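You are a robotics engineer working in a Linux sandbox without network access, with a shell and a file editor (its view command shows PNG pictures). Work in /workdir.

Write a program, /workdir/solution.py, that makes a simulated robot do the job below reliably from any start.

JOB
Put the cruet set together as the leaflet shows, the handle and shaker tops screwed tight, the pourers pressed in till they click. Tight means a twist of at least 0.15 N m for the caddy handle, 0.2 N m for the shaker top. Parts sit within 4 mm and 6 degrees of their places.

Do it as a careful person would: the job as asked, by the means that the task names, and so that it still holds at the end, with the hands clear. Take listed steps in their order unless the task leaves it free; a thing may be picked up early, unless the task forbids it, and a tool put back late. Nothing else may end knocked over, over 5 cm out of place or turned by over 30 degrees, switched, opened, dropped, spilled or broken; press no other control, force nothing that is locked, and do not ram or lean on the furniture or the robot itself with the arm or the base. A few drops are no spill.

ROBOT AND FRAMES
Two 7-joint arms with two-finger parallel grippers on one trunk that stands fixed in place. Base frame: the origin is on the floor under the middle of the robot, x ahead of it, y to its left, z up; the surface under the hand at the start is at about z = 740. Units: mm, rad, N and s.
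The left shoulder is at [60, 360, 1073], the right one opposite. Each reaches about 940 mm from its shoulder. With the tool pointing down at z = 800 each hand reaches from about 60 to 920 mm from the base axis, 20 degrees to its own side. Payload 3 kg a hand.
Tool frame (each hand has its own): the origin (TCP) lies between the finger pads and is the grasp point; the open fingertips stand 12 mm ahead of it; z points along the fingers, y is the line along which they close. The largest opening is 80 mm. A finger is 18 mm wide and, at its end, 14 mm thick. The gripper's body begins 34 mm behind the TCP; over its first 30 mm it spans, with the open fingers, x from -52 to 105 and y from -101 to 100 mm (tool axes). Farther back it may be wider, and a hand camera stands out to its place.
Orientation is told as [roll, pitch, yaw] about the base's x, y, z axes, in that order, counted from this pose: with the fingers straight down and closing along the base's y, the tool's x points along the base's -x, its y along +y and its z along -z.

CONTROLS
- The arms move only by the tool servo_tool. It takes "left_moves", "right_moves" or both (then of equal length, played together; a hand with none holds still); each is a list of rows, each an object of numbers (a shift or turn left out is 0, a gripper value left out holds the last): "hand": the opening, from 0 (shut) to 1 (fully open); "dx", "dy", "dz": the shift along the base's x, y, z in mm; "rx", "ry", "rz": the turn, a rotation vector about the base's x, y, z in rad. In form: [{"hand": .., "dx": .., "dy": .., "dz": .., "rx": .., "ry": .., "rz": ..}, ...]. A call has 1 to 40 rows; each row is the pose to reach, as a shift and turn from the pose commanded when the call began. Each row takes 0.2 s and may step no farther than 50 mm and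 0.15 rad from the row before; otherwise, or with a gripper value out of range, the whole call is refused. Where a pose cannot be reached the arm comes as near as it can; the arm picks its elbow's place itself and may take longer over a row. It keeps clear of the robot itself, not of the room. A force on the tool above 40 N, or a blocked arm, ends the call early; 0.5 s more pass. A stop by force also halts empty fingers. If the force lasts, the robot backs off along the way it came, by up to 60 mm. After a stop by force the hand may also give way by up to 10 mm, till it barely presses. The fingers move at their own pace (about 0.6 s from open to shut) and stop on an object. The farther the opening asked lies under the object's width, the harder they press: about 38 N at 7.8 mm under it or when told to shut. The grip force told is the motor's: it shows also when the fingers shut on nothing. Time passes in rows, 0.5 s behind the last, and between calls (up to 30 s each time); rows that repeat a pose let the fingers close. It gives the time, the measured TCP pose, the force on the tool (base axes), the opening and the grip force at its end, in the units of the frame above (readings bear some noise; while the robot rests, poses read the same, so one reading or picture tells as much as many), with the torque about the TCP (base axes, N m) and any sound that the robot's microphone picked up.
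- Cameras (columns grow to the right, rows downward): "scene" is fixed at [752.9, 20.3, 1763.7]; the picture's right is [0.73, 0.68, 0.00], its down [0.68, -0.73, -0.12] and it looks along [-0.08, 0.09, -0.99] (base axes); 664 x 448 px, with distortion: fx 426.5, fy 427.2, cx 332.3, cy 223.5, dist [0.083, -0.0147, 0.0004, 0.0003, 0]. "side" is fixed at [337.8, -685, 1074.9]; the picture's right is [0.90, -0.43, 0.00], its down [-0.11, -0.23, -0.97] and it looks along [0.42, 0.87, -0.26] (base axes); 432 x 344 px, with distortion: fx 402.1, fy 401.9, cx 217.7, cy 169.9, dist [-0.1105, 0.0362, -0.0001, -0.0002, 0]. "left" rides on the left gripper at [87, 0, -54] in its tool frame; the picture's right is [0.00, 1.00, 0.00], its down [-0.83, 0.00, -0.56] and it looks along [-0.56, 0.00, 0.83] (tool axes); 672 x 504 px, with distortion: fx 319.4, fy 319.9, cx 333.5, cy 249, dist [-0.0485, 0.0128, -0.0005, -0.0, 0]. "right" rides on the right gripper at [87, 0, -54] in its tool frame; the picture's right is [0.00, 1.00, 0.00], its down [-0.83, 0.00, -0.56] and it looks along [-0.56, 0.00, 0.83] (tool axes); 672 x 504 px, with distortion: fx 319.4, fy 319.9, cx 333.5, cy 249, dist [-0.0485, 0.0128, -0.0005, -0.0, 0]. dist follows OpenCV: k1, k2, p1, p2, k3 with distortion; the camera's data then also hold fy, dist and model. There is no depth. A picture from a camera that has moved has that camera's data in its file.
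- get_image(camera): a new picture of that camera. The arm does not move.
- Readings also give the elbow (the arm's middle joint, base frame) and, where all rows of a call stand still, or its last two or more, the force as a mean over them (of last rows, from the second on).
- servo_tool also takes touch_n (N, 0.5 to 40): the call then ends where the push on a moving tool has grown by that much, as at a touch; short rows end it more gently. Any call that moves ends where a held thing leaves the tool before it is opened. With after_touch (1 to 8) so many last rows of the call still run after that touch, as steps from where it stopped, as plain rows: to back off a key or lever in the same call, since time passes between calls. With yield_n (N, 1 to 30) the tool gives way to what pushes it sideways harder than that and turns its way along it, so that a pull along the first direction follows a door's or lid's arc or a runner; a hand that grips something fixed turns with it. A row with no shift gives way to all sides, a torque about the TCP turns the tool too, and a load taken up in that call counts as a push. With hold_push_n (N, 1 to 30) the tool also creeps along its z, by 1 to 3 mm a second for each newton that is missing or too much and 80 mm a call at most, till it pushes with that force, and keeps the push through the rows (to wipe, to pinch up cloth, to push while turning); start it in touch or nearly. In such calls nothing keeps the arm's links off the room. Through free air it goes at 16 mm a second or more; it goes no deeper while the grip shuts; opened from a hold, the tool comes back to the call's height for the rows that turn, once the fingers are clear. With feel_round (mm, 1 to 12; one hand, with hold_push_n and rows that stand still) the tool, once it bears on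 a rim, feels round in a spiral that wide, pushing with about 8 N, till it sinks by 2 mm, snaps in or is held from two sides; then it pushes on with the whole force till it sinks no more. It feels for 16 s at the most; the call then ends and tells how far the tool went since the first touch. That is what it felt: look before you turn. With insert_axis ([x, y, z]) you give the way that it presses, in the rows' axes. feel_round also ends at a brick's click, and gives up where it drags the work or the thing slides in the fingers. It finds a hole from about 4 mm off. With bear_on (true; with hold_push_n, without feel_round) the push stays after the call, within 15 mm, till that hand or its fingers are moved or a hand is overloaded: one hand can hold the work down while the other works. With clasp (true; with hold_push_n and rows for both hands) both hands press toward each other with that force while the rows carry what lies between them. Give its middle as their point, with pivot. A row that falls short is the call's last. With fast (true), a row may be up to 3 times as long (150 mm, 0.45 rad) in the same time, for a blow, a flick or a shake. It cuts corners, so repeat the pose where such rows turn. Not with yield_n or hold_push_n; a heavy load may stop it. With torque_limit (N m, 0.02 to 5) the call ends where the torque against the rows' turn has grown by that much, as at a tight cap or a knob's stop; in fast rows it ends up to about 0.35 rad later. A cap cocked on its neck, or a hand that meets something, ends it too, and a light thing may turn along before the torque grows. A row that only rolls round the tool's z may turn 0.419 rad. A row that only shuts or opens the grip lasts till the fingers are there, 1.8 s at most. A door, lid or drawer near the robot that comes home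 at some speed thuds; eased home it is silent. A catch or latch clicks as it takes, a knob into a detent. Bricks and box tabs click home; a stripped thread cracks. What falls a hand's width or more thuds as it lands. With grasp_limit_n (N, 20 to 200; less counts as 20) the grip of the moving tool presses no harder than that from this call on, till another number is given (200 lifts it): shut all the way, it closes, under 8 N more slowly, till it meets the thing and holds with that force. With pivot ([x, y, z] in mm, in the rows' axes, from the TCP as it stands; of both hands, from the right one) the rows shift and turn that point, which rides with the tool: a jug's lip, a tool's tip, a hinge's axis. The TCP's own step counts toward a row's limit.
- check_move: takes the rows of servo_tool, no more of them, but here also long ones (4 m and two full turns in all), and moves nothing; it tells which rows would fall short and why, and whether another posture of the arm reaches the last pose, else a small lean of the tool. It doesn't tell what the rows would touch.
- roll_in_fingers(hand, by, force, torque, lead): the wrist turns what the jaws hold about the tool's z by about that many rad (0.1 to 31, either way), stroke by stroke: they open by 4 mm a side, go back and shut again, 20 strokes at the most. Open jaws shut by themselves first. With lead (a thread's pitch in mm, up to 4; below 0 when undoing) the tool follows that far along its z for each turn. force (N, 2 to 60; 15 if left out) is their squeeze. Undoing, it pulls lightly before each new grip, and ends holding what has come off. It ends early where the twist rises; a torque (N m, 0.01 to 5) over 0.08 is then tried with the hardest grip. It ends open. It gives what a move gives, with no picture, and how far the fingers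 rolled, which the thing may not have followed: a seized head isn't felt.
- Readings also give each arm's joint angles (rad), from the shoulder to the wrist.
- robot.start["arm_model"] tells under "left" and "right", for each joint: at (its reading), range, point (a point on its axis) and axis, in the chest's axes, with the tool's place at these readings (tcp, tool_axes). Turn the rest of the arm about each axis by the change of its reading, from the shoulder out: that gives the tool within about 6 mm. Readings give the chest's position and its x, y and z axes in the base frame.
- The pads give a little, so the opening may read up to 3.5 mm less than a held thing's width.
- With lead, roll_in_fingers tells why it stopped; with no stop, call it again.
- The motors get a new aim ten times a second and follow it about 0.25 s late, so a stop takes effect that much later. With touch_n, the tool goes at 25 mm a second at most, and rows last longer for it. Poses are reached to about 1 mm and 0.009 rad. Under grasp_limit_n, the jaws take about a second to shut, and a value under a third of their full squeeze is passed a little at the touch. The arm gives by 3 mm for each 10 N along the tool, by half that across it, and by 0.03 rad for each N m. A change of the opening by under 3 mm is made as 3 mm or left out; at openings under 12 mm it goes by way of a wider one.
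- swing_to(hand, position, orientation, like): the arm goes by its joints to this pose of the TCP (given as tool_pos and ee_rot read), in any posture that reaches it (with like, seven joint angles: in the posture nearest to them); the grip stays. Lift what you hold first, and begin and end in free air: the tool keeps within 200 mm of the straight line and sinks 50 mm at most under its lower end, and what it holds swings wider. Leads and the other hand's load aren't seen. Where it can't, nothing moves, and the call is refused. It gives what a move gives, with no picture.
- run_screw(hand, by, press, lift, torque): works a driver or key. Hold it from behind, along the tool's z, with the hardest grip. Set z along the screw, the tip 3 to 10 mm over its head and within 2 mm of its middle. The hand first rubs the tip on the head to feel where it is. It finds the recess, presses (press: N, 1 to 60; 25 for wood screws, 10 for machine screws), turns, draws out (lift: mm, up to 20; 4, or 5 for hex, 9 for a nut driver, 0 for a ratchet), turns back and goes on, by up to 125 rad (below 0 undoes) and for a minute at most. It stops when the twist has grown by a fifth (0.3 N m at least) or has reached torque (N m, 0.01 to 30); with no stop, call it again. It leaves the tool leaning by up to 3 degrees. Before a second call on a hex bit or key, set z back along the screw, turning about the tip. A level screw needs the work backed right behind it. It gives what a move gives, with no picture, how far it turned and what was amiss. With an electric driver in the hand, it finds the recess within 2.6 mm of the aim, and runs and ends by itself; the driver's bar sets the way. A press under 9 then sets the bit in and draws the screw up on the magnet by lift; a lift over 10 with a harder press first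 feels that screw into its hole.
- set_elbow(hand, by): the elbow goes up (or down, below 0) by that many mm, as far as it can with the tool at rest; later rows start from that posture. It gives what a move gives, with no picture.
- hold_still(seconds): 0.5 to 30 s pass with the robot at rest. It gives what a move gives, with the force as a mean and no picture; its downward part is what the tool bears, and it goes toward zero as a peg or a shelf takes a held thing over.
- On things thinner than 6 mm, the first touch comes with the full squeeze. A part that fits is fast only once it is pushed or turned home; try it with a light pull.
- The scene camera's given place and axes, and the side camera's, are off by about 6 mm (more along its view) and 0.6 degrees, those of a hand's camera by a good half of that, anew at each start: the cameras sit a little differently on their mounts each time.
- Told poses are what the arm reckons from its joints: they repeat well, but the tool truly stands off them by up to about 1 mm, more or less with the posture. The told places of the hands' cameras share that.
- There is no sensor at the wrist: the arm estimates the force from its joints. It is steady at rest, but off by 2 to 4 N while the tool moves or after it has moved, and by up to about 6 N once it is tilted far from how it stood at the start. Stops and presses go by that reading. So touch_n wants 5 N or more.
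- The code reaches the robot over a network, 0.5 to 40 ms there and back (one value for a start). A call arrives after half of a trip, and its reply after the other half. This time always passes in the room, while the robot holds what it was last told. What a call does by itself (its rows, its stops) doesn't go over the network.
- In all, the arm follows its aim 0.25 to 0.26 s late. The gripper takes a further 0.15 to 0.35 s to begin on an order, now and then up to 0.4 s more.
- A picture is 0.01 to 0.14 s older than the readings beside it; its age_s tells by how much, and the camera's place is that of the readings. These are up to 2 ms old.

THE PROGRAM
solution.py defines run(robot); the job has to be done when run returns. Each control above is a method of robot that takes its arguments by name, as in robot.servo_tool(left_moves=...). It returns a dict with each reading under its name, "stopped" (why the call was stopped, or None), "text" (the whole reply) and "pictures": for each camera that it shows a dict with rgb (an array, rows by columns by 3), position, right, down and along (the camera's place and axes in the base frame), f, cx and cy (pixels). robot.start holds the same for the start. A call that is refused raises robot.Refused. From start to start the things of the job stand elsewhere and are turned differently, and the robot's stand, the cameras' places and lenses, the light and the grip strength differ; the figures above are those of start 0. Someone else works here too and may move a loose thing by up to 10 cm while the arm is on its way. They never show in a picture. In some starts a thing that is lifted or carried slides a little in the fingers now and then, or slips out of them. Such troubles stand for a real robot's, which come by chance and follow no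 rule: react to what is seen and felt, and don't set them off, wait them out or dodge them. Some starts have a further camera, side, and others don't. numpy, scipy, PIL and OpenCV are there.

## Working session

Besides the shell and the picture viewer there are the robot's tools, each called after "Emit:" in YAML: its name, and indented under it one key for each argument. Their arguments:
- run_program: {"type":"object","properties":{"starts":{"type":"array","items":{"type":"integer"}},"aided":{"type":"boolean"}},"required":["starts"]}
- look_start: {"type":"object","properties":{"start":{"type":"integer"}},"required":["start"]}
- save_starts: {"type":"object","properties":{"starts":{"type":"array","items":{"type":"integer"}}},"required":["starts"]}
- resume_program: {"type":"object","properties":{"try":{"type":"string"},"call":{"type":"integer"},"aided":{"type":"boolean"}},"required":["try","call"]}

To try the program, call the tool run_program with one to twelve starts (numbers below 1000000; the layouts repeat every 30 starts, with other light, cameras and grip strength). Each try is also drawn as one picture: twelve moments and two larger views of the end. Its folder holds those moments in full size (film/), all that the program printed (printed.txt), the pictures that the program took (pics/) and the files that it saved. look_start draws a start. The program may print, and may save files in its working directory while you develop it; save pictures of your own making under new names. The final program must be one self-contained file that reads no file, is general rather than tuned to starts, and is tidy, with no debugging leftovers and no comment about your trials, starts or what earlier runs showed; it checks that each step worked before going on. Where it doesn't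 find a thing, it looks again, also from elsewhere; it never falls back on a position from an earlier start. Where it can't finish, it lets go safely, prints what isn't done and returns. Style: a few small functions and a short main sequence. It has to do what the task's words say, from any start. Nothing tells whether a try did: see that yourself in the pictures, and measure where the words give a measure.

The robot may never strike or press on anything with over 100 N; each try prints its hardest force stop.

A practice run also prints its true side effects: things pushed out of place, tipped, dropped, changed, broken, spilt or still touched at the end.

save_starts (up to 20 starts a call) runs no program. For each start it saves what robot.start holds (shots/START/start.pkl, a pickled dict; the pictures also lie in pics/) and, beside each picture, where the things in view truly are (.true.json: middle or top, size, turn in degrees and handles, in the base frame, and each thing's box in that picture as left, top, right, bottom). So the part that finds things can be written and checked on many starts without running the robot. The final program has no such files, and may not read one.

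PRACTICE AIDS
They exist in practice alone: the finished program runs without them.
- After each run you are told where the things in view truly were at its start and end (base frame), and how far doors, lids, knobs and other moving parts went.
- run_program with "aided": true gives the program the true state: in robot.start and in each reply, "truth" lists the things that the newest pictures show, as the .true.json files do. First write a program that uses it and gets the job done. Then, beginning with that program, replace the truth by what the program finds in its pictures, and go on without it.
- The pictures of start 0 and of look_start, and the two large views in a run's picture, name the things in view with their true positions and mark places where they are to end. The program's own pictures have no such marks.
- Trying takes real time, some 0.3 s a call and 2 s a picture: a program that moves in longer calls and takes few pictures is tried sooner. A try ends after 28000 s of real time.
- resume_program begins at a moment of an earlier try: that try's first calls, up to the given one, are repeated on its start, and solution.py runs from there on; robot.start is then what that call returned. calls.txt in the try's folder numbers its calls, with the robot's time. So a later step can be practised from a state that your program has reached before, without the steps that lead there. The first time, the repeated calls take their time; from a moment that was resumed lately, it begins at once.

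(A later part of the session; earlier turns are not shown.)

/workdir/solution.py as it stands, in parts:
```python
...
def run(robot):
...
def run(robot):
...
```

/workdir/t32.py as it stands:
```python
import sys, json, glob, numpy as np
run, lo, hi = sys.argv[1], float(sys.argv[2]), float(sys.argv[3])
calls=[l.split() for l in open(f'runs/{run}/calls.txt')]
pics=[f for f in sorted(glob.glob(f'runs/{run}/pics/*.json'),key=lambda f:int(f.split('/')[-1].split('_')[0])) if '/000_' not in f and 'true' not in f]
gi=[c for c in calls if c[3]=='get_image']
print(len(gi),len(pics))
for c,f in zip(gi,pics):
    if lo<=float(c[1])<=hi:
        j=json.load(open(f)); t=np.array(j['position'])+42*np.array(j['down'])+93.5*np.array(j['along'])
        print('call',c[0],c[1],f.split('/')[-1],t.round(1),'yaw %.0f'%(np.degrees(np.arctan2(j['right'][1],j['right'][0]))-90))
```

Emit:
resume_program:
  try: "043_start560"
  call: 535
  aided: true

```text
start 560: the program ran to its end; ended at 1046 s after 140 calls; force stops 0; side effects: none; picture: runs/044_start560/film.png
truly, at the start (base frame, mm): caddy base middle [669.0, 89.0, 774.0], turned 166.0 degrees; gallery plate middle [703.0, 374.0, 759.0], turned -85.0 degrees; oil bottle middle [808.0, -105.0, 806.0], turned 90.0 degrees; vinegar bottle middle [808.0, -205.0, 806.0], turned 90.0 degrees; shaker jar middle [733.0, -105.0, 790.0], turned 90.0 degrees; shaker jar middle [733.0, -205.0, 790.0], turned 90.0 degrees; caddy handle middle [819.0, 276.0, 804.0], turned 95.0 degrees; pourer middle [807.0, 428.0, 775.0], turned 95.0 degrees; pourer middle [814.0, 353.0, 775.0], turned 95.0 degrees; shaker top middle [662.0, -105.0, 754.0], turned 90.0 degrees; shaker top middle [662.0, -205.0, 754.0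], turned 90.0 degrees; grey bottle tray middle [735.0, -155.0, 747.0], turned -90.0 degrees; grey caddy tray middle [730.0, 351.0, 750.0], turned -85.0 degrees
truly, at the end (base frame, mm): caddy base middle [485.0, 7.0, 774.0], turned 125.0 degrees; gallery plate middle [485.0, 7.0, 794.0], turned -54.0 degrees; oil bottle middle [808.0, -105.0, 806.0], turned 90.0 degrees; vinegar bottle middle [808.0, -205.0, 806.0], turned 90.0 degrees; shaker jar middle [540.0, -1.0, 801.0], turned 31.0 degrees; shaker jar middle [431.0, 16.0, 801.0], turned -68.0 degrees; caddy handle middle [485.0, 7.0, 857.0], turned 112.0 degrees; pourer middle [807.0, 428.0, 775.0], turned 95.0 degrees; pourer middle [814.0, 353.0, 775.0], turned 95.0 degrees; shaker top middle [540.0, -1.0, 844.0], turned -133.0 degrees; shaker top middle [662.0, -205.0, 754.0], turned 90.0 degrees; grey bottle tray middle [735.0, -155.0, 747.0], turned -90.0 degrees
start [ 5.378e+02 -5.000e+00  8.496e+02  0.000e+00  1.000e-02  4.400e-01] {'name': 'shaker top', 'centre': [537.0, -4.0, 844.0], 'size': [38.0, 38.0, 18.0], 'yaw': -163.0, 'tilt': 0, 'foot_top_z': [835.0, 853.0]} {'name': 'shaker jar', 'centre': [537.0, -4.0, 801.0], 'size': [38.0, 38.0, 90.0], 'yaw': 1.0, 'tilt': 0, 'foot_top_z': [756.0, 846.0]} rel 16.0 width 48.8
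push 26 limit 0.9 grip 40 angle 28 stopped False jar -27.0 rel 15.0 [537.0, -4.0, 844.0]
push 26 limit 0.3 grip 40 angle 1 stopped True jar -28.0 rel 15.0 [538.0, -5.0, 844.0]
push 26 limit 0.35 grip 40 angle 3 stopped True jar -31.0 rel 15.0 [538.0, -5.0, 844.0]
push 26 limit 0.4 grip 40 angle 3 stopped True jar -34.0 rel 15.0 [538.0, -5.0, 844.0]
push 26 limit 0.45 grip 40 angle 28 stopped False jar -63.0 rel 16.0 [539.0, -3.0, 844.0]
push 26 limit 0.5 grip 40 angle 26 stopped True jar -88.0 rel 16.0 [539.0, -3.0, 844.0]
push 26 limit 0.3 grip 39 angle 2 stopped True jar -90.0 rel 15.0 [539.0, -3.0, 844.0]
push 26 limit 0.35 grip 40 angle 11 stopped True jar -100.0 rel 15.0 [539.0, -2.0, 844.0]
push 26 limit 0.4 grip 39 angle 10 stopped True jar -105.0 rel 16.0 [540.0, -3.0, 844.0]
push 26 limit 0.45 grip 40 angle 28 stopped False jar -123.0 rel 15.0 [539.0, -2.0, 844.0]
push 26 limit 0.5 grip 40 angle 28 stopped False jar -151.0 rel 16.0 [539.0, -2.0, 844.0]
push 26 limit 0.9 grip 40 angle 28 stopped False jar -180.0 rel 16.0 [540.0, -1.0, 844.0]
push 26 limit 0.9 grip 40 angle 28 stopped False jar 152.0 rel 15.0 [540.0, -2.0, 844.0]
push 26 limit 0.9 grip 40 angle 28 stopped False jar 124.0 rel 16.0 [540.0, -1.0, 844.0]
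push 30 limit 0.9 grip 40 angle 28 stopped False jar 101.0 rel 15.0 [540.0, -1.0, 844.0]
push 30 limit 0.9 grip 40 angle 28 stopped False jar 80.0 rel 15.0 [540.0, -1.0, 844.0]
push 30 limit 0.9 grip 40 angle 28 stopped False jar 55.0 rel 16.0 [540.0, -1.0, 844.0]
push 30 limit 0.9 grip 40 angle 28 stopped False jar 31.0 rel 16.0 [540.0, -1.0, 844.0]
```

```bash
cd /workdir; tail -3 solution.py; python3 t32.py 043_start568 1040 1200
```

```text
    for push, limit in [(26, 0.9)] + [(26, l) for l in (0.3, 0.35, 0.4, 0.45, 0.5) * 2] + [(26, 0.9)] * 3 + [(30, 0.9)] * 4:
        cycle(push, limit)
    arm.grip(55); arm.move(aloft(arm.pose))
180 180
call 639 1041.8 694_right.json [3.316e+02 6.000e-01 8.499e+02] yaw -143
call 645 1049.9 700_right.json [3.314e+02 8.000e-01 8.512e+02] yaw -143
call 651 1056.9 706_right.json [331.6   2.1 850.9] yaw -142
call 657 1064.6 713_right.json [333.    4.  850.9] yaw -143
call 665 1074.0 721_right.json [331.5   3.6 850.9] yaw -142
call 672 1081.4 728_right.json [331.9   4.7 850.2] yaw -143
call 680 1091.7 736_right.json [331.3   4.  849.1] yaw -142
call 688 1101.3 744_right.json [330.9   5.5 850.8] yaw -143
call 694 1107.8 750_right.json [332.8   7.1 850. ] yaw -143
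call 705 1124.9 762_right.json [387.5   5.7 964.5] yaw -32
call 707 1128.3 764_right.json [386.5   6.3 964.5] yaw 60
call 709 1132.0 766_right.json [386.9   6.1 964.4] yaw -32
call 711 1135.4 768_right.json [386.9   7.1 964.2] yaw 60
call 713 1138.2 770_right.json [ 646.2 -163.8  953.2] yaw -6
call 715 1140.4 772_right.json [ 659.2 -212.6  953.9] yaw 39
call 719 1144.6 776_right.json [ 710.7 -171.6  943.9] yaw 0
call 721 1147.4 778_right.json [ 710.3 -172.2  894.6] yaw 0
call 723 1150.0 780_right.json [ 710.4 -171.8  862.4] yaw 0
call 746 1185.1 804_right.json [387.   62.4 922. ] yaw 57
```

Emit:
resume_program:
  try: "043_start568"
  call: 694
  aided: true

```text
start 568: the program ran to its end; ended at 1264 s after 140 calls; force stops 3, the hardest at 40 N; side effects: none; picture: runs/045_start568/film.png
truly, at the start (base frame, mm): caddy base middle [541.0, 11.0, 774.0], turned -4.0 degrees; gallery plate middle [613.0, 322.0, 759.0], turned -98.0 degrees; oil bottle middle [709.0, -173.0, 806.0], turned 89.0 degrees; vinegar bottle middle [707.0, -273.0, 806.0], turned 89.0 degrees; shaker jar middle [634.0, -172.0, 790.0], turned 89.0 degrees; shaker jar middle [632.0, -272.0, 790.0], turned 89.0 degrees; caddy handle middle [705.0, 201.0, 804.0], turned 82.0 degrees; pourer middle [726.0, 352.0, 775.0], turned 82.0 degrees; pourer middle [716.0, 277.0, 775.0], turned 82.0 degrees; shaker top middle [563.0, -170.0, 754.0], turned 89.0 degrees; shaker top middle [561.0, -270.0, 754.0], turned 89.0 degrees; grey bottle tray middle [635.0, -222.0, 747.0], turned -91.0 degrees; grey caddy tray middle [635.0, 294.0, 750.0], turned -98.0 degrees; cruet leaflet middle [901.0, 39.0, 873.0], turned -91.0 degrees; tea towel middle [790.0, -499.0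, 763.0], its own corners [[923.0, -412.0, 762.0], [906.0, -496.0, 741.0], [693.0, -536.0, 741.0], [814.0, -472.0, 785.0]], 24% lying open
truly, at the end (base frame, mm): caddy base middle [383.0, 7.0, 774.0], turned -44.0 degrees; gallery plate middle [383.0, 7.0, 794.0], turned -49.0 degrees; oil bottle middle [709.0, -173.0, 806.0], turned 89.0 degrees; vinegar bottle middle [707.0, -273.0, 806.0], turned 89.0 degrees; shaker jar middle [438.0, 4.0, 801.0], turned -17.0 degrees; shaker jar middle [327.0, 11.0, 801.0], turned -115.0 degrees; caddy handle middle [383.0, 7.0, 857.0], turned 91.0 degrees; pourer middle [726.0, 352.0, 775.0], turned 82.0 degrees; pourer middle [716.0, 277.0, 775.0], turned 82.0 degrees; shaker top middle [438.0, 2.0, 844.0], turned 143.0 degrees; shaker top middle [327.0, 11.0, 844.0], turned 70.0 degrees; grey caddy tray middle [635.0, 294.0, 750.0], turned -98.0 degrees; grey bottle tray middle [635.0, -222.0, 747.0], turned -91.0 degrees
start [3.324e+02 7.300e+00 8.507e+02 0.000e+00 1.000e-02 3.790e+00] {'name': 'shaker top', 'centre': [330.0, 6.0, 844.0], 'size': [38.0, 38.0, 18.0], 'yaw': 5.0, 'tilt': 0, 'foot_top_z': [835.0, 853.0]} {'name': 'shaker jar', 'centre': [330.0, 6.0, 801.0], 'size': [38.0, 38.0, 90.0], 'yaw': 173.0, 'tilt': 0, 'foot_top_z': [756.0, 846.0]} rel 12.0 width 49.3
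push 26 limit 0.9 grip 27 angle 28 stopped False jar 156.0 rel 13.0 [330.0, 6.0, 844.0]
push 26 limit 0.3 grip 27 angle 7 stopped True jar 154.0 rel 11.0 [330.0, 7.0, 844.0]
push 26 limit 0.35 grip 27 angle 20 stopped True jar 142.0 rel 11.0 [330.0, 8.0, 844.0]
push 26 limit 0.4 grip 27 angle 28 stopped False jar 127.0 rel 11.0 [329.0, 8.0, 844.0]
push 26 limit 0.45 grip 27 angle 28 stopped False jar 109.0 rel 5.0 [329.0, 7.0, 844.0]
push 26 limit 0.5 grip 27 angle 1 stopped False jar 108.0 rel 5.0 [330.0, 8.0, 844.0]
push 26 limit 0.3 grip 27 angle 6 stopped True jar 103.0 rel 4.0 [329.0, 9.0, 844.0]
push 26 limit 0.35 grip 27 angle 18 stopped True jar 93.0 rel 5.0 [329.0, 9.0, 844.0]
push 26 limit 0.4 grip 27 angle 16 stopped True jar 80.0 rel 4.0 [329.0, 9.0, 844.0]
push 26 limit 0.45 grip 27 angle 17 stopped True jar 73.0 rel 4.0 [329.0, 9.0, 844.0]
push 26 limit 0.5 grip 27 angle 28 stopped False jar 53.0 rel 4.0 [328.0, 9.0, 844.0]
push 26 limit 0.9 grip 27 angle 28 stopped False jar 27.0 rel 5.0 [328.0, 9.0, 844.0]
push 26 limit 0.9 grip 27 angle 28 stopped False jar -3.0 rel 5.0 [328.0, 10.0, 844.0]
push 26 limit 0.9 grip 27 angle 28 stopped False jar -32.0 rel 5.0 [328.0, 11.0, 844.0]
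push 30 limit 0.9 grip 27 angle 28 stopped False jar -61.0 rel 5.0 [328.0, 11.0, 844.0]
push 30 limit 0.9 grip 27 angle 28 stopped False jar -90.0 rel 5.0 [328.0, 12.0, 844.0]
push 30 limit 0.9 grip 27 angle 29 stopped False jar -102.0 rel 5.0 [328.0, 11.0, 844.0]
push 30 limit 0.9 grip 27 angle 28 stopped False jar -115.0 rel 5.0 [327.0, 11.0, 844.0]
```

```bash
cd /workdir; cp old/final_v10.py solution.py; md5sum solution.py old/final_v10.py runs/043_start543/solution.py runs/043_start568/solution.py; python3 -c "import solution; print(solution.run.__code__.co_firstlineno)"; grep -c "^def run" solution.py; grep -nE "log\(|note\(|# dev|pickle|open\(|truth" solution.py; tail -22 solution.py
```

```text
cb49328fe47d88dc56039a5b3e30ff33  solution.py
cb49328fe47d88dc56039a5b3e30ff33  old/final_v10.py
cb49328fe47d88dc56039a5b3e30ff33  runs/043_start543/solution.py
cb49328fe47d88dc56039a5b3e30ff33  runs/043_start568/solution.py
1005
1

def run(robot):
    left, right = Arm(robot, "left"), Arm(robot, "right")
    parts, spot = list_parts(), None
    while (part := next((p for p in parts if not p.fast), None)) and part.setbacks < 10:
        try:
            if spot is None:
                spot = survey(left, right, parts)
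            elif part.kind is BASE:
                place_base(left, right, parts, spot)
            else:
                fit(left, right, part, parts, spot)
        except (Trouble, robot.Refused) as trouble:
            print("Trouble:", trouble)
            part.setbacks, part.handled, part.fast = part.setbacks + 1, True, False
            for arm in (left, right):
                recover(arm, parts)
    for arm in (left, right):
        with suppress(Trouble, robot.Refused):
            arm.park()
    undone = [part.name for part in parts if not part.fast]
    print("Not done: " + ", ".join(undone) if undone else "The cruet set is assembled.")
```

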